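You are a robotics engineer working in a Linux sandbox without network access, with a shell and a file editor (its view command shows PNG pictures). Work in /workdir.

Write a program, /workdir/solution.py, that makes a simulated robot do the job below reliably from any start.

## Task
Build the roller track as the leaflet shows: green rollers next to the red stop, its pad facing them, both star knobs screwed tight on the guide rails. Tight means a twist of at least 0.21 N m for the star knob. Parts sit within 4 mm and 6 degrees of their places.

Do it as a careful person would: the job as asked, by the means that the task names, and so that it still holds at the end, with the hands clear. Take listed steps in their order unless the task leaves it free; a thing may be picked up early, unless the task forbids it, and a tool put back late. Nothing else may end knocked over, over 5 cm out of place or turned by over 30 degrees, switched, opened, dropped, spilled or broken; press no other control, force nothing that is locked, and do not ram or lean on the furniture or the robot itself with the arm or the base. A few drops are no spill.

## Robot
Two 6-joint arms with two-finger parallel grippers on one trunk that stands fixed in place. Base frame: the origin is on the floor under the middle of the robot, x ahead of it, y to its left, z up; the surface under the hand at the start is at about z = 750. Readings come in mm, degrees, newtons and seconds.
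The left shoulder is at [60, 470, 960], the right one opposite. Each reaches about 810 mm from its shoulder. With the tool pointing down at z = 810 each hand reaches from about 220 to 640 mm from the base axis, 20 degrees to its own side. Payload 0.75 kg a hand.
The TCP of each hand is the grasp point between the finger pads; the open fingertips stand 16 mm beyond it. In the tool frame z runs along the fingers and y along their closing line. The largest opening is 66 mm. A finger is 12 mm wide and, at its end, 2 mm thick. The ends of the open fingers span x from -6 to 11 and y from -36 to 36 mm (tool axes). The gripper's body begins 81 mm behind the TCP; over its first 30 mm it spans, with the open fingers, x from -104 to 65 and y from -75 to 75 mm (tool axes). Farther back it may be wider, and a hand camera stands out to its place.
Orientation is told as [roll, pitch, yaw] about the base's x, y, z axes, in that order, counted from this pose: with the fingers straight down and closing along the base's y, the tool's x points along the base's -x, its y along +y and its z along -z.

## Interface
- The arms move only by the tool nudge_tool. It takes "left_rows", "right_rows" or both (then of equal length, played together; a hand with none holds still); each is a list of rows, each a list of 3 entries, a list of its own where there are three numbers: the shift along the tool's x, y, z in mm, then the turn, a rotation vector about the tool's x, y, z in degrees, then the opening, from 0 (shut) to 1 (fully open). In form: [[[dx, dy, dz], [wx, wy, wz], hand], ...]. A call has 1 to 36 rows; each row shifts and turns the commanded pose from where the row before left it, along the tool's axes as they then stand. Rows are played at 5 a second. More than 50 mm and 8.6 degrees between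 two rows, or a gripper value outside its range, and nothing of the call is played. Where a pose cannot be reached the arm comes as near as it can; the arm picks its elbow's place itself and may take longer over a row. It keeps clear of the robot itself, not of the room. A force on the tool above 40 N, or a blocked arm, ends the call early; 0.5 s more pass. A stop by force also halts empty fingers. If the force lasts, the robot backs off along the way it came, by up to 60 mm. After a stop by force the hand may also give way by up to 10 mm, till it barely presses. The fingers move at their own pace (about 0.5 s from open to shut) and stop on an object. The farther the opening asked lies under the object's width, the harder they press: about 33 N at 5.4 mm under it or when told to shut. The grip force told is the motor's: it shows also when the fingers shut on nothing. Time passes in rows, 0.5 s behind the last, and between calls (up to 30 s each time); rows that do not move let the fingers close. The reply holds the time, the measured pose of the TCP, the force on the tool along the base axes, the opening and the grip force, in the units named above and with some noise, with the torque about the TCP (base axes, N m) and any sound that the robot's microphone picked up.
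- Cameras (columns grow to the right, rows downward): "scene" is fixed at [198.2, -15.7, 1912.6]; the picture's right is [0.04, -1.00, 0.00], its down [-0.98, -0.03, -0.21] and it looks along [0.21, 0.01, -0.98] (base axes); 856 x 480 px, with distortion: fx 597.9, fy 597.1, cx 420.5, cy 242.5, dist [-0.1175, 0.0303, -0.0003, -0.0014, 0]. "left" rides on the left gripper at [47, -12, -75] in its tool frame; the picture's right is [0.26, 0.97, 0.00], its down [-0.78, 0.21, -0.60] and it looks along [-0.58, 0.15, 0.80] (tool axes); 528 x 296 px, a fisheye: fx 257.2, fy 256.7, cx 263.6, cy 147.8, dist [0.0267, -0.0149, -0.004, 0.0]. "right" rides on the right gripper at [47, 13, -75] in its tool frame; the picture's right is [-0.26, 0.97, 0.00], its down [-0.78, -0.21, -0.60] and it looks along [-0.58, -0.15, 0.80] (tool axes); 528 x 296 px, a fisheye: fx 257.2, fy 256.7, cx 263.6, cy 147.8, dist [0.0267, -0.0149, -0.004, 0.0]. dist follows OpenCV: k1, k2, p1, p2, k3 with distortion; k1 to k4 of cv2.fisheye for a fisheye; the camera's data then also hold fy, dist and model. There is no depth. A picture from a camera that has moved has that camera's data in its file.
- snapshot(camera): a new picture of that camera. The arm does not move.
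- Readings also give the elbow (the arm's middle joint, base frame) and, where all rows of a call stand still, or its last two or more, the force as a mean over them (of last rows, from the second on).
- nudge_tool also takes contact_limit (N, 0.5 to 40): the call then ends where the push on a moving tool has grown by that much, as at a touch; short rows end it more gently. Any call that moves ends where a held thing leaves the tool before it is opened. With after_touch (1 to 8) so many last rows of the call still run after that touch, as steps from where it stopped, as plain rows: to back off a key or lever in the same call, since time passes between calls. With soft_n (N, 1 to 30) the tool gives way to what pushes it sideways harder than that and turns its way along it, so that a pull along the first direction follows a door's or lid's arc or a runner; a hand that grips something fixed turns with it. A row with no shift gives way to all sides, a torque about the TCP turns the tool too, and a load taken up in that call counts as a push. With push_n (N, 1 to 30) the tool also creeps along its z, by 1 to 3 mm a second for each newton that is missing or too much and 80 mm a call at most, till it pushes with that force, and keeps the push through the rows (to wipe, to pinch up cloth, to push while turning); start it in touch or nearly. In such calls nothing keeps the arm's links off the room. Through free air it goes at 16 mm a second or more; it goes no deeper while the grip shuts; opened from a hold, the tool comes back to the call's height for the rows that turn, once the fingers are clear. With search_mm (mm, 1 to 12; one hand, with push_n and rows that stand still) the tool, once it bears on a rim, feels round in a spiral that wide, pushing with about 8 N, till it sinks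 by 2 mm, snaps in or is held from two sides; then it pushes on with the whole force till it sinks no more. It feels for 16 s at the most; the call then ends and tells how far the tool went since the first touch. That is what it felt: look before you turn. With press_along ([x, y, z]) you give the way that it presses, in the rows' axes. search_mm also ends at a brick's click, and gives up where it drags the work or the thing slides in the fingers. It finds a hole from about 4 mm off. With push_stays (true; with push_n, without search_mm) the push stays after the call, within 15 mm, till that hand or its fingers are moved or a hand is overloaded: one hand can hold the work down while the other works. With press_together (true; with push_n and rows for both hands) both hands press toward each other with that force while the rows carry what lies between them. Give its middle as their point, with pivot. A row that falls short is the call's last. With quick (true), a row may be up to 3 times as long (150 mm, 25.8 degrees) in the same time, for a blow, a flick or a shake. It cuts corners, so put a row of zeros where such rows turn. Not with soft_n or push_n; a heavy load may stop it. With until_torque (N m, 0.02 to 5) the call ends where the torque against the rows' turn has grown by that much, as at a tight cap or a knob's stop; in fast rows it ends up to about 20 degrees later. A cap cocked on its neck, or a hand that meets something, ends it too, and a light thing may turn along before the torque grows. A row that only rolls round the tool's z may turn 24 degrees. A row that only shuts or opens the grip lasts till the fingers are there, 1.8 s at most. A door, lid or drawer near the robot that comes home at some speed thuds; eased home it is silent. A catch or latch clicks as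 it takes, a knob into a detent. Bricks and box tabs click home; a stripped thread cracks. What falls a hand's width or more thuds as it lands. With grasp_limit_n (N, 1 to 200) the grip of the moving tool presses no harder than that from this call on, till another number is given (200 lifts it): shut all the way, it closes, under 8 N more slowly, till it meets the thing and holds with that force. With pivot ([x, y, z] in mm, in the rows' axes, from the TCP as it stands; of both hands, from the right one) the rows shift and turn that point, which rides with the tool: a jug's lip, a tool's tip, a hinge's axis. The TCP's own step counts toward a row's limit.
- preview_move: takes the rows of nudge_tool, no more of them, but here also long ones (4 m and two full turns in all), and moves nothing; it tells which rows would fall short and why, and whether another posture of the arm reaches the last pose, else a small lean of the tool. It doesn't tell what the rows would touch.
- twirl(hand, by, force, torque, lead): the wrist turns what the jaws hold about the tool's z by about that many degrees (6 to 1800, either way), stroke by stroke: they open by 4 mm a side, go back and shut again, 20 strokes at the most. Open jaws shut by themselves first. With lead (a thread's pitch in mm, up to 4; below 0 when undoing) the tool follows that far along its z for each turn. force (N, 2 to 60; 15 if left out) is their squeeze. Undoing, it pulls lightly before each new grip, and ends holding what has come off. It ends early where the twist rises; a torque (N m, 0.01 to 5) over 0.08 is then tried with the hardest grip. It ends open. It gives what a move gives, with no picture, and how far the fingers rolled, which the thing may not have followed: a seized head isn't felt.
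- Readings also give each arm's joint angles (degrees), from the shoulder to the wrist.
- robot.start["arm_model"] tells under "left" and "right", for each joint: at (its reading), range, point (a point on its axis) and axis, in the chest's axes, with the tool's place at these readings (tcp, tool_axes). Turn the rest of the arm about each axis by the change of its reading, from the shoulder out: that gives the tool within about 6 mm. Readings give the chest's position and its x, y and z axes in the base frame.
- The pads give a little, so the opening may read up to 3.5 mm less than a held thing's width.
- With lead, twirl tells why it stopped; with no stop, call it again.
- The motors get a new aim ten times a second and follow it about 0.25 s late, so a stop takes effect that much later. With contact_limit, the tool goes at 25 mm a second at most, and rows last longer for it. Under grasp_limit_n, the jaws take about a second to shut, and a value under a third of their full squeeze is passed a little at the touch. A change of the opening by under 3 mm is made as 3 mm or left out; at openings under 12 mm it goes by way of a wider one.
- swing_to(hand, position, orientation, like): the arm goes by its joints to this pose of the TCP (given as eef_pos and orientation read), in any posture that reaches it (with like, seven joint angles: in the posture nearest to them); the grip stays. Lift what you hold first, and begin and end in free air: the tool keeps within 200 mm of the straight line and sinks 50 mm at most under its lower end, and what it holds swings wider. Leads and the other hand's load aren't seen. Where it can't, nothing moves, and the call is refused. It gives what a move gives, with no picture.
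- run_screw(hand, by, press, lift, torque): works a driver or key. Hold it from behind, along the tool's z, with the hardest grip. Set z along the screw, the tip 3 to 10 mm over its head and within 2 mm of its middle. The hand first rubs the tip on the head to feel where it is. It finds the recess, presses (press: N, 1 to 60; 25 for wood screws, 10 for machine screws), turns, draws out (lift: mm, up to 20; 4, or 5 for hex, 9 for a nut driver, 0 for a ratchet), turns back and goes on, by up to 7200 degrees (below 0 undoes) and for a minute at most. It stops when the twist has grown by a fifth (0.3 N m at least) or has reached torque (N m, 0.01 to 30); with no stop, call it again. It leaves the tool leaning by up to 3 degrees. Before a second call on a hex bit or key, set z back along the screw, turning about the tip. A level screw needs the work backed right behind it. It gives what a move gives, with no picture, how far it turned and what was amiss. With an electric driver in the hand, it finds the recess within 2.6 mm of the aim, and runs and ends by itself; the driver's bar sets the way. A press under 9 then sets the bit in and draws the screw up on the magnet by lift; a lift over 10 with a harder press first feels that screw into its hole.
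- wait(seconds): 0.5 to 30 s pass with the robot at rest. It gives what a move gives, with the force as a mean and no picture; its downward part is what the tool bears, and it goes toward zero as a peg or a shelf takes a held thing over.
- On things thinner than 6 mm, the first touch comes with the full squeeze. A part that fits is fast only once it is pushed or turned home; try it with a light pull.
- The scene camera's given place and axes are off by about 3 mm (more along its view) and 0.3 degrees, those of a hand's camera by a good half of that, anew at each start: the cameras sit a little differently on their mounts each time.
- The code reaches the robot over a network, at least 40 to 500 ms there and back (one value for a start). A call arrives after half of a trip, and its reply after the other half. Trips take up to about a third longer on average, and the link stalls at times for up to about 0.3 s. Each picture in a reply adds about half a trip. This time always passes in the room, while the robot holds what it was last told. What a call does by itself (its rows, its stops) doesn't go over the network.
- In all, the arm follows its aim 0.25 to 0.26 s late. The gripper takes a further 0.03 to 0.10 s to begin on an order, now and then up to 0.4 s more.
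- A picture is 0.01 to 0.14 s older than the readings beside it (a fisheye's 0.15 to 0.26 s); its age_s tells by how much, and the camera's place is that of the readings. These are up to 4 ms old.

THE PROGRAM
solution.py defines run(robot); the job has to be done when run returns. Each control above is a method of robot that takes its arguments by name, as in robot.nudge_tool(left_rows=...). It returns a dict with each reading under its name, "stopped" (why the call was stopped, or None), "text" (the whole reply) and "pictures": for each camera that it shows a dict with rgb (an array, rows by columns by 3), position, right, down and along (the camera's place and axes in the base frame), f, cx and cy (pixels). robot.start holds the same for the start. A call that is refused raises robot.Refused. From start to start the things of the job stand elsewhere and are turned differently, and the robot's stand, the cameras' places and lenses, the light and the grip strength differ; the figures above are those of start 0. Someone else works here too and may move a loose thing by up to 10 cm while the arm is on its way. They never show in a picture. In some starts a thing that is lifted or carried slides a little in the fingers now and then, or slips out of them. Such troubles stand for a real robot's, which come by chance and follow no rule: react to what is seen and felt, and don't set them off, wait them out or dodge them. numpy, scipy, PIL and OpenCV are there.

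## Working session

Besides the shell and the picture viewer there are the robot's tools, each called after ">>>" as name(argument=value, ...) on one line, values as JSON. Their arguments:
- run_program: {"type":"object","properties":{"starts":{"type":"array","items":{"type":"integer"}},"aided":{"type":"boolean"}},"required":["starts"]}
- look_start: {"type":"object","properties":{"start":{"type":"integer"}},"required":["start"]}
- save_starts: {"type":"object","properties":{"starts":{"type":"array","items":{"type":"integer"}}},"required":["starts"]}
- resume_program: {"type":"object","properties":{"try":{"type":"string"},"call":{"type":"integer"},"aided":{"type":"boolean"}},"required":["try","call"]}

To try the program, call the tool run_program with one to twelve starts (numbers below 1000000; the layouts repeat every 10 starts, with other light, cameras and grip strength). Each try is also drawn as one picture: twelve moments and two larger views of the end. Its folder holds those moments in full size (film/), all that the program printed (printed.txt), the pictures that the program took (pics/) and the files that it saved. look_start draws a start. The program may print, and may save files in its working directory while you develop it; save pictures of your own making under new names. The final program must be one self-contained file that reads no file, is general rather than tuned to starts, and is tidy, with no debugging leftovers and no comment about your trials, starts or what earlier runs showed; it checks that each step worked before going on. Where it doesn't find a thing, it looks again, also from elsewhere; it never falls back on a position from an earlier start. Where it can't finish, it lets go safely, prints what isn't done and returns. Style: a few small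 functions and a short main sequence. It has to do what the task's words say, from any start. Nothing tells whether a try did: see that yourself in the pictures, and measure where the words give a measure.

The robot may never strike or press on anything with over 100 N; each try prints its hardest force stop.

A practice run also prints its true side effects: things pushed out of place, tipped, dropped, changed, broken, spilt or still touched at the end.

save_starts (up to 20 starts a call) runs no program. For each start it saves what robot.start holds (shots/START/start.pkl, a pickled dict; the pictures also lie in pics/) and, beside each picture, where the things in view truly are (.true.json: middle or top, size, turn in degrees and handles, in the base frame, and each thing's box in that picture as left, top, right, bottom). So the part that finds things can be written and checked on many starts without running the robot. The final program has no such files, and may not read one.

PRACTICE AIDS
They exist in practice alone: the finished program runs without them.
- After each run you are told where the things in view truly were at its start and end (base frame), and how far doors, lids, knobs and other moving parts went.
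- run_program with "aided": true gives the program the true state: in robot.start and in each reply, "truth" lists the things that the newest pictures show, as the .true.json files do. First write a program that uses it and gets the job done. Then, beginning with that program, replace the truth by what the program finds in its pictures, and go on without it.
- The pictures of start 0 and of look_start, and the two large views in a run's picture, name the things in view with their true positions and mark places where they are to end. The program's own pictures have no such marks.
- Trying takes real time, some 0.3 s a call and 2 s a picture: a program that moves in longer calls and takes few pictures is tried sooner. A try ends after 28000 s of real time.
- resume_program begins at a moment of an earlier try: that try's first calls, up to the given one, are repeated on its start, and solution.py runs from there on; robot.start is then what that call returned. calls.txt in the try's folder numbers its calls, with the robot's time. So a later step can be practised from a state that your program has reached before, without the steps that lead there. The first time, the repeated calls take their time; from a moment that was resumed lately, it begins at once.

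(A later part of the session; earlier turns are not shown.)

```bash
cd /workdir; wc -l src/*; cat dev/go; cat src/a_geometry.py src/b_shapes.py src/c_parts.py
```

```text
   85 src/a_geometry.py
   68 src/b_shapes.py
   73 src/c_parts.py
  194 src/d_vision.py
   43 src/e_kinematics.py
  204 src/f_arm.py
   66 src/g_room.py
   71 src/h_search.py
  273 src/i_bench.py
  122 src/j_routes.py
  292 src/k_handling.py
  127 src/l_job.py
 1618 total
#!/bin/bash
# go UPTO [run call | -] [extra files]
cd /workdir/dev; up=$1; if [ -n "$2" ] && [ "$2" != - ]; then fr="('$(basename $(ls -d ../runs/$2*))',$3)"; shift 3; else fr=None; shift; shift; fi
echo "UPTO=$up; FROM=$fr" > /tmp/cfg.py; ./mk /tmp/cfg.py e6.py "$@"
"""Builds the roller track: steel rollers, green rollers, end stop, guide rails, star knobs.

Lengths are in mm and angles in degrees; poses are 4 x 4 matrices.
"""
import contextlib
import copy
import functools
import itertools
from collections import namedtuple

import cv2
import numpy as np
from scipy.linalg import block_diag, eigh
from scipy.ndimage import distance_transform_edt
from scipy.sparse.csgraph import dijkstra
from scipy.spatial import ConvexHull
from scipy.spatial.distance import cdist
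from scipy.spatial.transform import Rotation

# ---------------------------------------------------------------- geometry

X, Y, Z = np.eye(3)
DOWN = np.diag([-1.0, 1.0, -1.0])
norm = np.linalg.norm


def unit(v):
    return np.asarray(v, float) / (norm(v, axis=-1, keepdims=True) + 1e-12)


def rot(vector):
    return cv2.Rodrigues(np.radians(np.asarray(vector, float)))[0]


def rotvec(R):
    return np.degrees(Rotation.from_matrix(R).as_rotvec())


def pose(p=(0, 0, 0), R=np.eye(3)):
    T = np.eye(4)
    T[:3, :3], T[:3, 3] = R, p
    return T


def turned(vector):
    return pose(R=rot(vector))


def inv(T):
    return pose(-T[:3, :3].T @ T[:3, 3], T[:3, :3].T)


def apply(T, points):
    return np.asarray(points, float) @ T[:3, :3].T + T[:3, 3]


def moved(T, shift, turn=(0, 0, 0)):
    """T shifted along the outer axes and turned about its own origin."""
    return pose(T[:3, 3] + shift, rot(turn) @ T[:3, :3])


def difference(A, B):
    """The shift and turn with which moved() takes B to A."""
    return np.r_[A[:3, 3] - B[:3, 3], rotvec(A[:3, :3] @ B[:3, :3].T)]


def between(A, B, share):
    d = difference(B, A) * share
    return moved(A, d[:3], d[3:])


def angle(a, b):
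    return np.degrees(np.arccos(np.clip(unit(a) @ unit(b), -1, 1)))


def heading(v):
    return np.degrees(np.arctan2(v[1], v[0]))


def doubt(shift, turn, axes=np.eye(3)):
    """The covariance of a pose, from its spread along and about the given axes."""
    spread = np.kron(np.eye(2), axes) * (np.r_[shift * np.ones(3), turn * np.ones(3)] + 1e-3)
    return spread @ spread.T


# ---------------------------------------------------------------- shapes

def box(xs, ys, zs):
    return np.array(list(itertools.product(xs, ys, zs)), float)


def lathe(profile, at=(0, 0), sides=20):
    """Corners of a round solid about z, from (radius, height) pairs."""
    a = np.arange(sides) * 2 * np.pi / sides
    return np.vstack([np.c_[at[0] + r * np.cos(a), at[1] + r * np.sin(a), np.full(sides, z)] for r, z in profile])


class Shape:
    """A thing made of convex solids, each given as (colour, corners)."""

    def __init__(self, solids, step=1.0, spacing=3.0, creases=True):
        self.spacing, self.splits = spacing, []
        self.corners = np.vstack([corners for _, corners in solids])
        self.solids, self.radius = solids, norm(self.corners, axis=1).max()
        self.planes, edges, colours = [], [], []
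        for colour, corners in solids:
            hull = ConvexHull(corners)
            self.planes.append(np.unique(hull.equations.round(5), axis=0))
            for face, others in enumerate(hull.neighbors):
                for k, other in enumerate(others):
                    m, n = hull.equations[[face, other], :3]
                    if other > face and m @ n < 0.9999:
                        a, b = corners[np.delete(hull.simplices[face], k)]
                        count = max(1, round(norm(b - a) / step))
                        edges += [(a + (b - a) * (i + 0.5) / count, (b - a) / count, m, n) for i in range(count)]
                        colours += [colour] * count
            self.splits.append(len(colours))
        self.splits.pop()
        self.points, self.steps, self.side_a, self.side_b = np.transpose(edges, (1, 0, 2))
        self.colours = np.array(colours)
        self.sharp = creases & (np.sum(self.side_a * self.side_b, 1) < 0.85)
        self.range = np.where(self.colours == "mirror", 115, np.inf)
        self.rank = np.arange(len(colours)) * 0.618034 % 1
        self.exposed = self.distance(self.points + 0.8 * unit(self.side_a + self.side_b)) > 0.3
        for a, b in ((self.side_a, self.side_b), (self.side_b, self.side_a)):
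            beyond = self.points + 0.7 * unit(b - a * np.sum(a * b, 1)[:, None]) - 0.3 * a
            self.exposed &= (self.distance(beyond) > -0.1) | (self.colours != "steel") | ~self.sharp

    def distance(self, points):
        """About how far points lie outside the shape."""
        return np.min([np.max(points @ p[:, :3].T + p[:, 3], axis=-1) for p in self.planes], axis=0)

    def hides(self, eye, points, grown=-0.3):
        """Which points the shape hides from the eye."""
        hidden = np.zeros(len(points), bool)
        for p in self.planes:
            slope = (points - eye) @ p[:, :3].T + 1e-9
            t = (grown - p[:, :3] @ eye - p[:, 3]) / slope
            enter, leave = np.where(slope < 0, t, 0).max(1), np.where(slope > 0, t, 1).min(1)
            hidden |= np.maximum(enter, 0) < np.minimum(leave, 1)
        return hidden

    def edges(self, eye, spacing):
        """Edge samples seen from the eye, about spacing (radians) apart, and which of them are outline."""
        sight = self.points - eye
        a, b = np.sum(self.side_a * sight, 1) < 0, np.sum(self.side_b * sight, 1) < 0
        far = norm(sight, axis=1)
        length = norm(np.cross(self.steps, sight), axis=1) / far ** 2 * (far < self.range)
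        seen = np.flatnonzero(((a != b) | (a & self.sharp)) & self.exposed & (self.rank < length / spacing))
        seen = seen[~self.hides(eye, self.points[seen])]
        return seen, (a != b)[seen]


def finger_shape(side):
    wedge = np.vstack([box((-1.15, 8.7), (0, 2), [16]), box([-26], (6.8, 25), [-53.4]), [18, 6.8, -43.4], [18.7, 23, -33.4]])
    root = pose([0, 0, -51.1], rot(3.2 * X))
    bulge = apply(root, lathe([(9, 7.5), (9, 26.3)], (18.85, 0), 28)[:, [0, 2, 1]])
    plate = apply(root, box((-10, 19.4), (7.5, 26.3), (-30, -5)))
    return Shape([("dark", c * [1, side, 1]) for c in (wedge, bulge, plate)], step=0.6, creases=False)


TABLE, BOARD_TOP = 750.0, 762.0
WALL_TOP, STUD_TOP = 49.6, 81.6
NOTCHES, STOP_SLOT = [-150, -98, -46, 6, 58, 110], 156
STUD_X, PIN_X, RAIL_Y = -30, 120, 80


def frame_shape():
    solids = []
    cuts = [(-180, 0, 0)] + [(x, 6.3, 3.3) for x in NOTCHES] + [(STOP_SLOT, 9.5, 6.5), (180, 0, 0)]
    for s in (1, -1):
        ledge = (62.2 * s, 70 * s)
        solids.append(("blue", box((-179.6, 179.6), (70 * s, 97.6 * s), (0, WALL_TOP))))
        metal = [np.vstack([box((a + mouth_a, b - mouth_b), ledge, [WALL_TOP]),
                            box((a + gap_a, b - gap_b), ledge, (0, WALL_TOP - 3))])
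                 for (a, mouth_a, gap_a), (b, mouth_b, gap_b) in zip(cuts, cuts[1:])]
        metal += [box((-170, 130), ledge, (0, 40)), box((130, 175), ledge, (0, 31))]
        metal += [lathe([(2.6, 49), (2.6, STUD_TOP)], (STUD_X, RAIL_Y * s), 12)]
        metal += [lathe([(2.9, 49), (2.9, 62), (1.5, 66)], (x, RAIL_Y * s), 12) for x in (-PIN_X, PIN_X)]
        solids += [("steel", corners) for corners in metal]
    return Shape(solids + [("steel", box((-180, 180), (-62.2, 62.2), (0, 7.1)))], step=1.5)


def roller_shape(colour):
    solids = [(colour, lathe([(15, -57.3), (15, 57.3)], sides=32)), ("steel", lathe([(2.3, -68), (2.3, 68)], sides=12))]
    solids += [("dark", lathe([(15, 57.3 * s), (14.4, 58.6 * s), (13.2, 59.7 * s), (12, 60 * s)], sides=32)) for s in (1, -1)]
    return Shape([(c, corners[:, [2, 0, 1]]) for c, corners in solids])


def knob_shape():
    solids = [lathe([(9, -13), (9, 2)]), lathe([(14, 0), (14, 11.2), (6, 12.7)])]
    solids += [lathe([(3.7, -0.6), (4.8, 0.6), (4.8, 10.3), (3.7, 11.5)], 12.4 * rot(60 * k * Z)[:2, 0], 12) for k in range(6)]
    return Shape([("dark", corners) for corners in solids], step=0.7, spacing=2, creases=False)


def fittings_shape():
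    """The pegs and strips on the board."""
    solids = [box((20, 120), (y - 8, y + 8), (0, 13)) for y in (-370, -400)]
    solids += [box((x - 6, x + 6), (y + 15 * side, y + 21 * side), (0, 13))
               for x in (-124, -36, 36, 124) for y in (265, 330, 395) for side in (1, -1)]
    return Shape([("wood", corners) for corners in solids], step=50)


HAND_BODY = [((-26, 26), (-75, 75), (-112, -81)), ((-104, -26), (-25, 25), (-135, -81)),
             ((26, 65), (-24, 24), (-100, -72)), ((-34, 34), (-40, 40), (-240, -112))]
SHAPES = {
    "board": Shape([("wood", box((-180, 180), (-450, 450), (-12, 0)))], step=2, spacing=5),
    "fittings": fittings_shape(), "frame": frame_shape(), "knob": knob_shape(),
    "steel": roller_shape("mirror"), "green": roller_shape("green"),
    "stop": Shape([("red", box((-67.7, 67.7), (-5.9, 5.9), (-29.6, 29.6))), ("dark", box((-49.2, 49.2), (5, 13.9), (1, 24.8)))]),
    "rail": Shape([("yellow", box((-140, 140), (-15, 15), (-10, 10)))]
                  + [("dark", lathe([(3.5, -10.05), (3.5, 10.05)], (x, 0))) for x in (-PIN_X, STUD_X, PIN_X)]),
    "leaflet": Shape([("wood", np.vstack([box((190, 400), (-360, 360), [-12]), box((280, 400), (-360, 360), [260])]))], step=50),
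    "trunk": Shape([("dark", box((0, 186), (-610, 610), (750, 835)))]
                   + [("dark", lathe([(75, 835), (75, 985)], (60, y), 8)) for y in (470, -470)], step=50),
    "finger+": finger_shape(1), "finger-": finger_shape(-1),
    "hand": Shape([("dark", box(*sides)) for sides in HAND_BODY], step=10),
    "link": Shape([("dark", lathe([(34, -30), (34, 320)], sides=8))], step=20),
}
COUNTS = {"rail": 2, "stop": 1, "green": 2, "knob": 2, "steel": 4}
# The ways in which a part can lie: its turn, the height of its middle, and the turn about z after which it looks the same.
RESTS = {"steel": [(0 * X, 15, 180)], "green": [(0 * X, 15, 180)], "rail": [(0 * X, 10, 360), (90 * X, 15, 360)],
         "stop": [(0 * X, 30, 360), (90 * X, 6, 360), (-90 * X, 14, 360), (180 * X, 30, 360)],
         "knob": [(0 * X, 13, 60), (90 * X, 15, 360), (180 * X, 13, 60)]}
```

```bash
cd /workdir; cat src/d_vision.py src/e_kinematics.py
```

```text
# ---------------------------------------------------------------- pictures

# Weights on log(rgb) that rise when a thing of that colour is entered.
TINTS = {"blue": (-1, 0, 1), "yellow": (0, 1.5, -1), "red": (1, -1, 0), "green": (-0.5, 1, -0.5),
         "dark": (-0.2, -0.2, -0.2), "wood": (1, 0, -1), "steel": (0, 0, 0), "mirror": (0, 0, 0)}
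LEAST_TINT = {"red": 0.25, "green": 0.15}


class Thing:
    """A shape at a pose, with the doubt about that pose and how well the last pictures bore it out."""

    def __init__(self, kind, T, unsure=doubt(0, 0), riders=()):
        self.kind, self.shape, self.T, self.doubt, self.riders = kind, SHAPES[kind], T, unsure, riders
        self.support = self.evidence = self.samples = 0

    def pieces(self):
        """The thing and those that ride on it, each brought to its seat."""
        for rider in self.riders:
            rider.T = self.T @ self.riders[rider]
        return [self, *self.riders]


class View:
    """A picture; its camera sits at mount on a carrier whose pose is T (an arm's joints read q)."""

    def __init__(self, picture, T, mount=np.eye(4), unsure=doubt(0, 0), q=None):
        self.lens, self.T, self.mount, self.doubt, self.q = picture, T, mount, unsure, q
        self.rgb = cv2.GaussianBlur(picture["rgb"].astype(np.float32), (0, 0), 0.7)
        self.free = np.zeros(self.rgb.shape[:2], np.uint8)
        self.free[2:-2, 2:-2] = 1
        if picture["model"] == "fisheye":
            rows, columns = np.indices(self.free.shape)
            self.free[np.hypot(columns - picture["cx"], rows - picture["cy"]) > 1.07 * picture["f"]] = 0

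    @property
    def camera(self):
        return self.T @ self.mount

    @property
    def eye(self):
        return self.camera[:3, 3]

    def project(self, points):
        x, y, z = np.moveaxis(apply(inv(self.camera), points), -1, 0)
        k = self.lens["dist"]
        if self.lens["model"] == "fisheye":
            r = np.hypot(x, y) + 1e-9
            t = np.minimum(np.arctan2(r, z), 1.5)
            s = t * np.polyval([k[3], k[2], k[1], k[0], 1], t * t) / r
            a, b = x * s, y * s
        else:
            z = np.maximum(z, 0.6 * np.hypot(x, y))
            x, y = x / z, y / z
            r2 = x * x + y * y
            s = np.polyval([k[4], k[1], k[0], 1], r2)
            a = x * s + 2 * k[2] * x * y + k[3] * (r2 + 2 * x * x)
            b = y * s + 2 * k[3] * x * y + k[2] * (r2 + 2 * y * y)
        return np.stack([a * self.lens["f"] + self.lens["cx"], b * self.lens["fy"] + self.lens["cy"]], -1)

    def rays(self, pixels):
        c = self.lens
        K = np.array([[c["f"], 0, c["cx"]], [0, c["fy"], c["cy"]], [0, 0, 1]])
        undo = cv2.fisheye.undistortPoints if c["model"] == "fisheye" else cv2.undistortPoints
        flat = undo(np.array(pixels, float).reshape(-1, 1, 2), K, np.array(c["dist"], float)).reshape(-1, 2)
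        return unit(np.c_[flat, np.ones(len(flat))]) @ self.camera[:3, :3].T

    def on_level(self, pixels, z):
        rays = self.rays(pixels)
        return self.eye + rays * (z - self.eye[2]) / np.minimum(rays[:, 2:], -1e-3)

    def silhouette(self, shape, T, grown=0):
        mask = np.zeros(self.free.shape, np.uint8)
        for points in np.split(apply(T, shape.points), shape.splits):
            points = points[unit(points - self.eye) @ self.camera[:3, 2] > 0.3]
            if len(points):
                cv2.fillConvexPoly(mask, cv2.convexHull((self.project(points) * 8).astype(np.int32)), 1, shift=3)
        return cv2.dilate(mask, np.ones((2 * grown + 1,) * 2, np.uint8)) > 0

    def cover(self, shape, T, grown=3):
        self.free[self.silhouette(shape, T, grown)] = 0


def camera_pose(picture):
    u, _, v = np.linalg.svd(np.array([picture["right"], picture["down"], picture["along"]]).T)
    return pose(picture["position"], u @ v)


def sample(image, pixels):
    """Image values at pixels (any leading shape); 0 outside."""
    flat = pixels.reshape(-1, 2).astype(np.float32)
    grid = np.pad(flat, ((0, 512 - len(flat) % 512), (0, 0))).reshape(-1, 512, 2)
    values = cv2.remap(image, grid, None, cv2.INTER_LINEAR)
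    return values.reshape((-1,) + image.shape[2:])[:len(flat)].reshape(pixels.shape[:-1] + image.shape[2:])


def may_hide(eye, front, back):
    a, b = front.T[:3, 3] - eye, back.T[:3, 3] - eye
    return np.radians(angle(a, b)) < front.shape.radius / norm(a) + back.shape.radius / norm(b)


def edge_samples(view, shape, T):
    """The edge samples that face a view: their numbers, which are outline, their pixels, and the way out across each."""
    seen, outline = shape.edges(apply(inv(T), view.eye), shape.spacing / view.lens["f"])
    nudges = np.stack([0 * shape.steps[seen], shape.steps[seen], shape.side_a[seen] + shape.side_b[seen]])
    pixels, ahead, outside = view.project(apply(T, shape.points[seen] + 0.1 * nudges))
    across = unit(ahead - pixels)[:, ::-1] * [1, -1]
    return seen, outline, pixels, across * np.where(np.sum(across * (outside - pixels), 1) < 0, -1, 1)[:, None]


class Matches:
    """The picture's edges that lie within reach pixels across each visible edge sample of a thing."""

    def __init__(self, view, thing, others, reach, carrier=None):
        seen, outline, pixels, across = edge_samples(view, thing.shape, thing.T)
        keep = sample(view.free, pixels) > 0
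        for other in others:
            if other is not thing and keep.any() and may_hide(view.eye, other, thing):
                points = apply(inv(other.T) @ thing.T, thing.shape.points[seen[keep]])
                keep[keep] = ~other.shape.hides(apply(inv(other.T), view.eye), points, -1)
        self.view, self.thing, self.pixels, self.across = view, carrier or thing, pixels[keep], across[keep]
        self.points = apply(inv(self.thing.T) @ thing.T, thing.shape.points[seen[keep]])
        tint = np.array([TINTS[c] for c in thing.shape.colours[seen[keep]]]).reshape(-1, 3) * outline[keep, None]
        self.offsets, self.strengths = self.peaks(self.across[:, ::-1] * [1, -1], tint, int(reach) + 3)

    def peaks(self, along, tint, half):
        steps = np.arange(-half, half + 1.0)
        line = self.pixels[:, None] + steps[:, None] * self.across[:, None]
        rgb = sum(sample(self.view.rgb, line + k * along[:, None]) for k in (-1, 0, 1)) / 3
        slope = norm(rgb[:, 2:] - rgb[:, :-2], axis=2)
        before, here, after = slope[:, :-2], slope[:, 1:-1], slope[:, 2:]
        shade = np.einsum("nsc,nc->ns", np.log(rgb + 12), tint)
        entering = np.clip(0.1 + (shade[:, :-4] - shade[:, 4:]) / 0.12, 0, 1)
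        strength = here ** 2 / (here ** 2 + 14 ** 2) * np.where(tint.any(1)[:, None], entering, 0.7)
        strength *= (here >= before) & (here > after) & (sample(self.view.free, line[:, 2:-2]) > 0)
        offset = steps[2:-2] + np.clip(0.5 * (after - before) / np.maximum(2 * here - before - after, 1e-6), -1, 1)
        best = np.argsort(-strength, axis=1)[:, :4]
        return np.take_along_axis(offset, best, 1), np.take_along_axis(strength, best, 1) ** 2

    def pull(self, blur):
        """Each sample's place, its pixel gradient in space, its way to the picture's edge, and a weight."""
        points = apply(self.thing.T, self.points)
        pixels = self.view.project(points[:, None] + 0.01 * np.eye(4, 3, -1))
        here = np.einsum("nkc,nc->nk", pixels - self.pixels[:, None], self.across)
        gaps = self.offsets - here[:, :1]
        shares = self.strengths * np.exp(-0.5 * (gaps / blur) ** 2)
        total = shares.sum(1) + 1e-9
        return points, (here[:, 1:] - here[:, :1]) * 100, (shares * gaps).sum(1) / total, total / (total + 0.15)


def fit(views, things, reach=8.0, blockers=()):
    """Moves views and things, each within its doubt, until the things' edges lie on the pictures' edges."""
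    bodies = list(views) + list(things)
    priors = [b.T for b in bodies]
    while True:
        carriers = {piece: thing for thing in things for piece in thing.pieces()}
        others = [*carriers, *(thing for thing in blockers if thing not in carriers)]
        matches = [Matches(view, piece, others, reach, carriers[piece]) for view in views for piece in carriers]
        for blur in np.array([0.5, 0.42, 0.35, 0.3]) * max(reach, 2.6):
            covariance = fit_step(bodies, priors, [m for m in matches if len(m.points)], blur)
        if reach < 2.6:
            break
        reach *= 0.55
    for i, body in enumerate(bodies):
        body.doubt = covariance[6 * i:6 * i + 6, 6 * i:6 * i + 6]
    for thing in things:
        _, gradients, _, weights = (np.concatenate(x) for x in zip(*[m.pull(1.0) for m in matches if m.thing is thing]))
        thing.samples, thing.support = len(weights), support(unit(gradients), weights / 0.85)
        thing.evidence = np.sum(weights - 0.3)


def support(ways, weights):
    """The share of edge samples that found an edge: of all, and of those that face the worst way."""
    overall = weights.sum() / (len(weights) + 3)
    worst = eigh(ways.T * weights @ ways + overall * np.eye(3), ways.T @ ways + np.eye(3), eigvals_only=True)[0]
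    return np.sqrt(overall * max(worst, 0))


def fit_step(bodies, priors, matches, blur):
    H = block_diag(*[np.linalg.inv(b.doubt) for b in bodies])
    g = H @ np.concatenate([difference(prior, b.T) for b, prior in zip(bodies, priors)])
    for m in matches:
        points, gradient, gap, weight = m.pull(blur)
        J = np.zeros((len(points), len(g)))
        for body, sign in ((m.thing, 1), (m.view, -1)):
            i = 6 * bodies.index(body)
            J[:, i:i + 6] = sign * np.c_[gradient, np.radians(np.cross(points - body.T[:3, 3], gradient))]
        H += J.T * weight @ J / max(blur, 2.0) ** 2
        g += J.T @ (weight * gap) / max(blur, 2.0) ** 2
    covariance = np.linalg.inv(H)
    for body, step in zip(bodies, (covariance @ g).reshape(-1, 6)):
        body.T = moved(body.T, step[:3], step[3:])
    return covariance


# ---------------------------------------------------------------- kinematics

UPPER_ARM, UPPER_BEND, FOREARM, HAND_LENGTH = 305.94, 11.31, 300.0, 200.0
JOINT_LOW = np.array([-175, -104, 11.5, -175, -105, -175])
JOINT_HIGH = np.array([175, 70, 178, 175, 126, 175])
STRAIGHT_ELBOW = 30.0


def about(axis, angles):
    K, a = np.cross(np.eye(3), axis), np.radians(angles)[..., None, None]
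    return np.eye(3) + np.sin(a) * K + (1 - np.cos(a)) * (K @ K)


def joint_frames(shoulder, q):
    """A point and the axis of each joint, and the tool's pose."""
    base = rot(q[0] * Z)
    fore = base @ rot((q[1] + q[2]) * Y)
    rolled = fore @ rot(q[3] * Z)
    tool = rolled @ rot(q[4] * Y) @ rot(q[5] * Z)
    elbow = shoulder + UPPER_ARM * (base @ rot((q[1] + UPPER_BEND) * Y))[:, 2]
    wrist = elbow + FOREARM * fore[:, 2]
    return (np.array([shoulder, shoulder, elbow, wrist, wrist, wrist]),
            np.array([Z, base[:, 1], base[:, 1], fore[:, 2], rolled[:, 1], tool[:, 2]]),
            pose(wrist + HAND_LENGTH * tool[:, 2], tool))


def forward(shoulder, q):
    return joint_frames(shoulder, q)[2]


def inverse(shoulder, T):
    """Joint angles for tool poses (any leading shape); out of reach the elbow comes out straight."""
    wrist = T[..., :3, 3] - HAND_LENGTH * T[..., :3, 2] - shoulder
    d = norm(wrist, axis=-1)
    turn, dip = np.degrees(np.arctan2(wrist[..., 1], wrist[..., 0])), np.degrees(np.arccos(wrist[..., 2] / d))
    a, b = (np.degrees(np.arccos(np.clip((near ** 2 + d * d - far ** 2) / (2 * near * d), -1, 1)))
            for near, far in ((UPPER_ARM, FOREARM), (FOREARM, UPPER_ARM)))
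    M = about(Y, -dip - b) @ about(Z, -turn) @ T[..., :3, :3]
    hand = np.degrees([np.arctan2(M[..., 1, 2], M[..., 0, 2]), np.arccos(np.clip(M[..., 2, 2], -1, 1)),
                       np.arctan2(M[..., 2, 1], -M[..., 2, 0])])
    return np.stack([turn, dip - a - UPPER_BEND, a + b + UPPER_BEND, *hand], -1)
```

```bash
cd /workdir; cat src/f_arm.py src/g_room.py
```

```text
# ---------------------------------------------------------------- arms

WIDE_OPEN = 66.0
SAFE_HEIGHT = 875.0
FOLDED, FOLDED_WITH_LOAD = np.array([(0, -45, 125, 0, 100, 0), (0, -15, 105, 0, 90, 0)], float)
# How far an arm may be off: joint zeros, then shift and turn of its base, of its tool, and of the tool at one spot.
ARM_DOUBT = block_diag(np.diag([1.2, 1.2, 1.2, 2.5, 2.5, 2.5]) ** 2, doubt(7, 0.4), doubt(1, 0.3), doubt(0.6, 0.15))
SOFTNESS = np.array([0.3, 0.35, 0.28, 1.5, 0.55, 2.0])  # degrees per N m


class Snag(Exception):
    """A step did not go as it should."""


def lag(q, way):
    """How far the command must lead joints that last moved that way (-1 to 1), for their friction and sag."""
    stretch = UPPER_ARM * np.sin(np.radians(q[1] + UPPER_BEND)) + FOREARM * np.sin(np.radians(q[1] + q[2])) - 250
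    return way * np.array([0.1, 0.52 + 0.001 * stretch, 0.38, 0.17, 0.16, 0.15]) - [0, 0.0025 * stretch, 0, 0, 0, 0]


def duration(A, B, shift, turn):
    """How many rows of that shift and turn lie between two poses."""
    way = difference(B, A)
    return max(norm(way[:3]) / shift, norm(way[3:]) / turn, 1e-6)


def error_poses(errors):
    base, tool, spot = (pose(e[:3], rot(e[3:])) for e in errors[6:].reshape(3, 6))
    return base, tool @ spot


class Arm:
    """One arm. Its poses are true ones: what its camera sees teaches it how far its readings are off."""

    def __init__(self, robot, hand):
        self.robot, self.hand, self.other = robot, hand, None
        self.side = 1 if hand == "left" else -1
        self.shoulder = np.array([60, 470 * self.side, 960.0])
        self.errors, self.doubt = np.zeros(len(ARM_DOUBT)), ARM_DOUBT.copy()
        self.grip = WIDE_OPEN
        self.part = self.grasp = self.load = None  # what the hand holds, how, and its pose on the tool
        self.note(robot.start)
        self.aim = self.q
        self.mount = self.camera_mount(robot.start["pictures"][hand])

    def note(self, reply):
        R = Rotation.from_euler("xyz", reply[self.hand + "_orientation"], degrees=True).as_matrix() @ DOWN
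        self.q = inverse(self.shoulder, pose(reply[self.hand + "_eef_pos"], R))
        self.opening = reply[self.hand + "_opening"]
        self.twist = -R[:, 2] @ reply[self.hand + "_ft_torque"]

    def fingers(self, T=np.eye(4)):
        return [Thing(kind, T @ pose(s * self.opening / 2 * Y)) for kind, s in (("finger+", 1), ("finger-", -1))]

    def camera_mount(self, picture):
        """The camera's pose on the tool, from where it sees the fingers."""
        told = inv(forward(self.shoulder, self.q)) @ camera_pose(picture)
        view = View(picture, told, unsure=doubt(2, 0.05))
        fit([view], self.fingers(), 24)
        return view.T

    def tool_at(self, q, errors):
        base, tool = error_poses(errors)
        return base @ forward(self.shoulder, q + errors[:6]) @ tool

    @property
    def T(self):
        return self.tool_at(self.q, self.errors)

    def joints(self, T):
        base, tool = error_poses(self.errors)
        return inverse(self.shoulder, inv(base) @ T @ inv(tool)) - self.errors[:6]

    def slopes(self, q):
        """How the tool's pose changes with each of the arm's errors."""
        T = self.tool_at(q, self.errors)
        return np.transpose([difference(self.tool_at(q, self.errors + d), T) * 100 for d in np.eye(len(self.errors)) / 100])

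    def forget_spot(self):
        self.errors[-6:] = self.doubt[-6:] = self.doubt[:, -6:] = 0
        self.doubt[-6:, -6:] = ARM_DOUBT[-6:, -6:]

    def learn(self, view, things, reach=10.0, blockers=()):
        """Fits a view from this hand and the things in it, and takes over the tool pose that comes out."""
        J = self.slopes(view.q)
        view.T, view.doubt = self.tool_at(view.q, self.errors), J @ self.doubt @ J.T
        expected = view.doubt
        fit([view], things, np.clip(2 * np.sqrt(np.diag(expected) @ [1, 1, 1, 20, 20, 20]), reach, 40), blockers)
        gain = self.doubt @ J.T @ np.linalg.inv(expected)
        self.doubt = self.doubt - gain @ (expected - view.doubt) @ gain.T
        self.doubt[-6:, -6:] += ARM_DOUBT[-6:, -6:] / 4
        for _ in range(2):
            self.errors = self.errors + gain @ difference(view.T, self.tool_at(view.q, self.errors))

    def outline(self, q):
        """The things that this arm is made of, for telling what it hides."""
        points, T = joint_frames(self.shoulder, q + self.errors[:6])[0], self.tool_at(q, self.errors)
        links = [pose(a, rot(heading(b - a) * Z) @ rot(angle(b - a, Z) * Y)) for a, b in (points[1:3], points[2:4])]
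        return self.fingers(T) + [Thing("hand", T)] + [Thing("link", link) for link in links]

    def rows(self, joints, force=(0, 0, 0)):
        """Rows that lead through these joint readings, ending with a force on whatever stops the tool there."""
        way = np.clip((self.aim - self.q - lag(self.q, 0)) / (lag(self.q, 1) - lag(self.q, 0)), -1, 1)
        aims = []
        for before, q in zip([self.q, *joints], joints):
            way = np.clip(way + (q - before) / 0.05, -1, 1)
            self.lead = lag(q, way)
            aims.append(q + self.lead)
        points, axes, T = joint_frames(self.shoulder, joints[-1])
        give = SOFTNESS * np.sum(axes * np.cross(T[:3, 3] - points, force), 1) / 1000
        return self.aim_at(aims + [aims[-1] + give * share for share in (0.5, 1) if give.any()])

    def aim_at(self, aims):
        """Rows that take the command through these joint angles."""
        poses, self.aim = [forward(self.shoulder, self.aim)], aims[-1]
        for T in (forward(self.shoulder, q) for q in aims):
            count = int(duration(poses[-1], T, 49, 8.4)) + 1
            poses += [between(poses[-1], T, (k + 1) / count) for k in range(count)]
        steps = [inv(A) @ B for A, B in zip(poses, poses[1:])]
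        return [[S[:3, 3].tolist(), rotvec(S[:3, :3]).tolist(), self.grip / WIDE_OPEN] for S in steps] + self.still()

    def still(self, count=1):
        return [[[0, 0, 0], [0, 0, 0], self.grip / WIDE_OPEN]] * count

    def call(self, control, **arguments):
        reply = getattr(self.robot, control)(**arguments)
        self.note(reply)
        self.other.note(reply)
        return reply

    def play(self, rows, other_rows=(), **options):
        count = max(len(rows), len(other_rows))
        both = {arm.hand + "_rows": r + arm.still(count - len(r)) for arm, r in ((self, rows), (self.other, other_rows)) if r}
        for first in range(0, count, 36):
            reply = self.call("nudge_tool", **{hand: r[first:first + 36] for hand, r in both.items()}, **options)
            trouble = reply["stopped"] or next((key for key in reply if "out of reach" in key), None)
            if trouble:
                for arm in [self, self.other][:len(both)]:
                    arm.aim = arm.q
                raise Snag(trouble)
        return reply

    def follow(self, joints, pace, force=None):
        """Goes through the joint readings at pace mm a row; with a force it expects to end in touch."""
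        joints = np.array([self.q, *joints])
        poses = [forward(self.shoulder, q) for q in joints]
        time = np.cumsum([0] + [duration(A, B, pace, 7) for A, B in zip(poses, poses[1:])])
        ticks = np.linspace(0, time[-1], int(time[-1]) + 2)[1:]
        joints = np.transpose([np.interp(ticks, time, column) for column in joints.T])
        self.play(self.rows(joints, np.zeros(3) if force is None else force))
        if force is None:
            self.aim = self.q + self.lead

    def line(self, T, pace=10, force=None):
        here = self.T
        self.follow([self.joints(between(here, T, share)) for share in np.linspace(0.2, 1, 5)], pace, force)

    def settle(self, T, within=0.8, tries=4):
        """Goes straight to a pose and corrects what the soft joints leave over."""
        for _ in range(tries):
            self.line(T)
            if norm(difference(T, self.T) * [1, 1, 0.5, 0.3, 0.3, 1]) < within:
                break

    def lifted(self, T):
        """A pose raised until the hand and its load clear all on the table, and drawn in if that is too far to reach."""
        points = [SHAPES["hand"].corners, box((-6, 11), (-36, 36), [16])]
        points += [apply(self.load.T, self.load.shape.corners)] if self.load else []
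        T = moved(T, max(0, SAFE_HEIGHT - apply(T, np.vstack(points))[:, 2].min()) * Z)
        while self.joints(T)[2] < STRAIGHT_ELBOW:
            T = moved(T, 2 * unit((self.shoulder - apply(T, -HAND_LENGTH * Z)) * [1, 1, 0]))
        return T

    def travel(self, T):
        """Goes up, across and down to a pose; the wrist crosses in a straight line."""
        ends = [self.lifted(self.T), self.lifted(T)]
        qa, qb = (self.joints(E) for E in ends)
        wa, wb = (apply(forward(self.shoulder, q), -HAND_LENGTH * Z) for q in (qa, qb))
        poses = [between(self.T, ends[0], share) for share in (0.25, 0.5, 0.75)]
        for share in np.linspace(0, 1, 25):
            q = qa + share * (qb - qa)
            upper = inverse(self.shoulder, pose(wa + share * (wb - wa) + HAND_LENGTH * Z))[:3]
            q[4] = np.clip(q[4] + q[1:3].sum() - upper[1:].sum(), min(qa[4], qb[4]), JOINT_HIGH[4] - 3)
            poses.append(self.lifted(self.tool_at(np.r_[upper, q[3:]], self.errors)))
        poses += [between(ends[1], T, share) for share in (0.25, 0.5, 0.75, 1)]
        self.follow(self.joints(np.array(poses)), 36)
        self.forget_spot()

    def relax(self):
        """Stops pressing on what the hand touches."""
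        self.play(self.aim_at([self.q + lag(self.q, 0)]))

    def roll(self, by, pace=20, **options):
        """Turns the hand about its own axis, at pace degrees a row."""
        count = int(abs(by) / pace) + 1
        self.aim = self.aim + (0, 0, 0, 0, 0, by)
        self.play([[[0, 0, 0], [0, 0, float(by) / count], self.grip / WIDE_OPEN]] * count + self.still(3), **options)

        self.grip = float(min(opening, WIDE_OPEN))
        with contextlib.suppress(Snag):
            self.play(self.still())


# ---------------------------------------------------------------- free room

CELL, MAP_CORNER, MAP_SIZE = 2.0, np.array([60.0, -800.0]), (420, 800)
MAP_POINTS = np.stack(np.indices(MAP_SIZE), -1) * CELL + MAP_CORNER
FINGER_POINTS = np.vstack([box(xs, ys, [z]) for xs, ys, z in (
    ((-6, 2, 10), (0, 3), 16), ((-6, 2, 11), (0, 7), 6), ((-10, 2, 13), (2, 12), -8),
    ((-16, 0, 16), (4, 20), -25), ((-27, 0, 28), (7, 27), -50))])
BODY_POINTS = np.vstack([box(*(np.linspace(a, b, (b - a) // step + 2) for (a, b), step in zip(sides, (28, 28, 70))))
                         for sides in HAND_BODY])


def finger_points(opening):
    return np.concatenate([(FINGER_POINTS + opening / 2 * Y) * [1, side, 1] for side in (1, -1)], axis=-2)


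def cells(points):
    return tuple(np.clip(np.round((points[..., k] - MAP_CORNER[k]) / CELL), 0, MAP_SIZE[k] - 1).astype(int) for k in (0, 1))


def height_map(things):
    """The top of these things over each cell of the table."""
    heights = np.full(MAP_SIZE, TABLE, np.float32)
    for thing in things:
        for (_, corners), planes in zip(thing.shape.solids, thing.shape.planes):
            patch = tuple(slice(k.min(), k.max() + 1) for k in cells(apply(thing.T, corners)))
            planes = planes @ inv(thing.T)
            upward = planes[:, 2] > 0
            z = -(MAP_POINTS[patch] @ planes[:, :2].T + planes[:, 3]) / (planes[:, 2] + np.where(upward, 1e-6, -1e-6))
            top = z[..., upward].min(-1)
            heights[patch] = np.maximum(heights[patch], top * (top > z[..., ~upward].max(-1)))
    return heights


def grown(image, by):
    return cv2.dilate(image, cv2.getStructuringElement(cv2.MORPH_ELLIPSE, (2 * round(by / CELL) + 1,) * 2))


def strain(q):
    """How awkward postures are; infinite beyond what the arm does well."""
    room = np.minimum(q - [-100, -90, STRAIGHT_ELBOW + 7, -110, 14, -168], [100, 64, 168, 110, 121, 168] - q)
    return np.where(room.min(-1) > 0, np.exp(-abs(room) / 10) @ [1, 1, 3, 1, 1, 1], np.inf)


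class Room:
    """Where a hand fits in among some things."""

    def __init__(self, things):
        self.heights = height_map(things)
        self.near, self.about, self.far = (grown(self.heights, by) for by in (2, 6, 16))

    def effort(self, arm, tools, openings=WIDE_OPEN):
        """How hard each tool pose is to take; infinite if it is out of reach or the hand would touch something."""
        efforts = strain(arm.joints(tools))
        able = np.isfinite(efforts)
        tools, fingers = tools[able], finger_points(np.broadcast_to(openings, able.shape)[able, None, None])

        def above(points, heights):
            points = points @ tools[:, :3, :3].transpose(0, 2, 1) + tools[:, None, :3, 3]
            return np.min(points[..., 2] - heights[cells(points)], axis=1)

        tips, around, body = above(fingers, self.near), above(fingers, self.about), above(BODY_POINTS, self.far)
        cramp = np.exp(-abs(tips) / 1.5) * 2 + 0.7 * (around < 0) + 2 * np.exp(-abs(body) / 8)
        efforts[able] += np.where((tips > 0.8) & (body > 4), cramp, np.inf)
        return efforts
```

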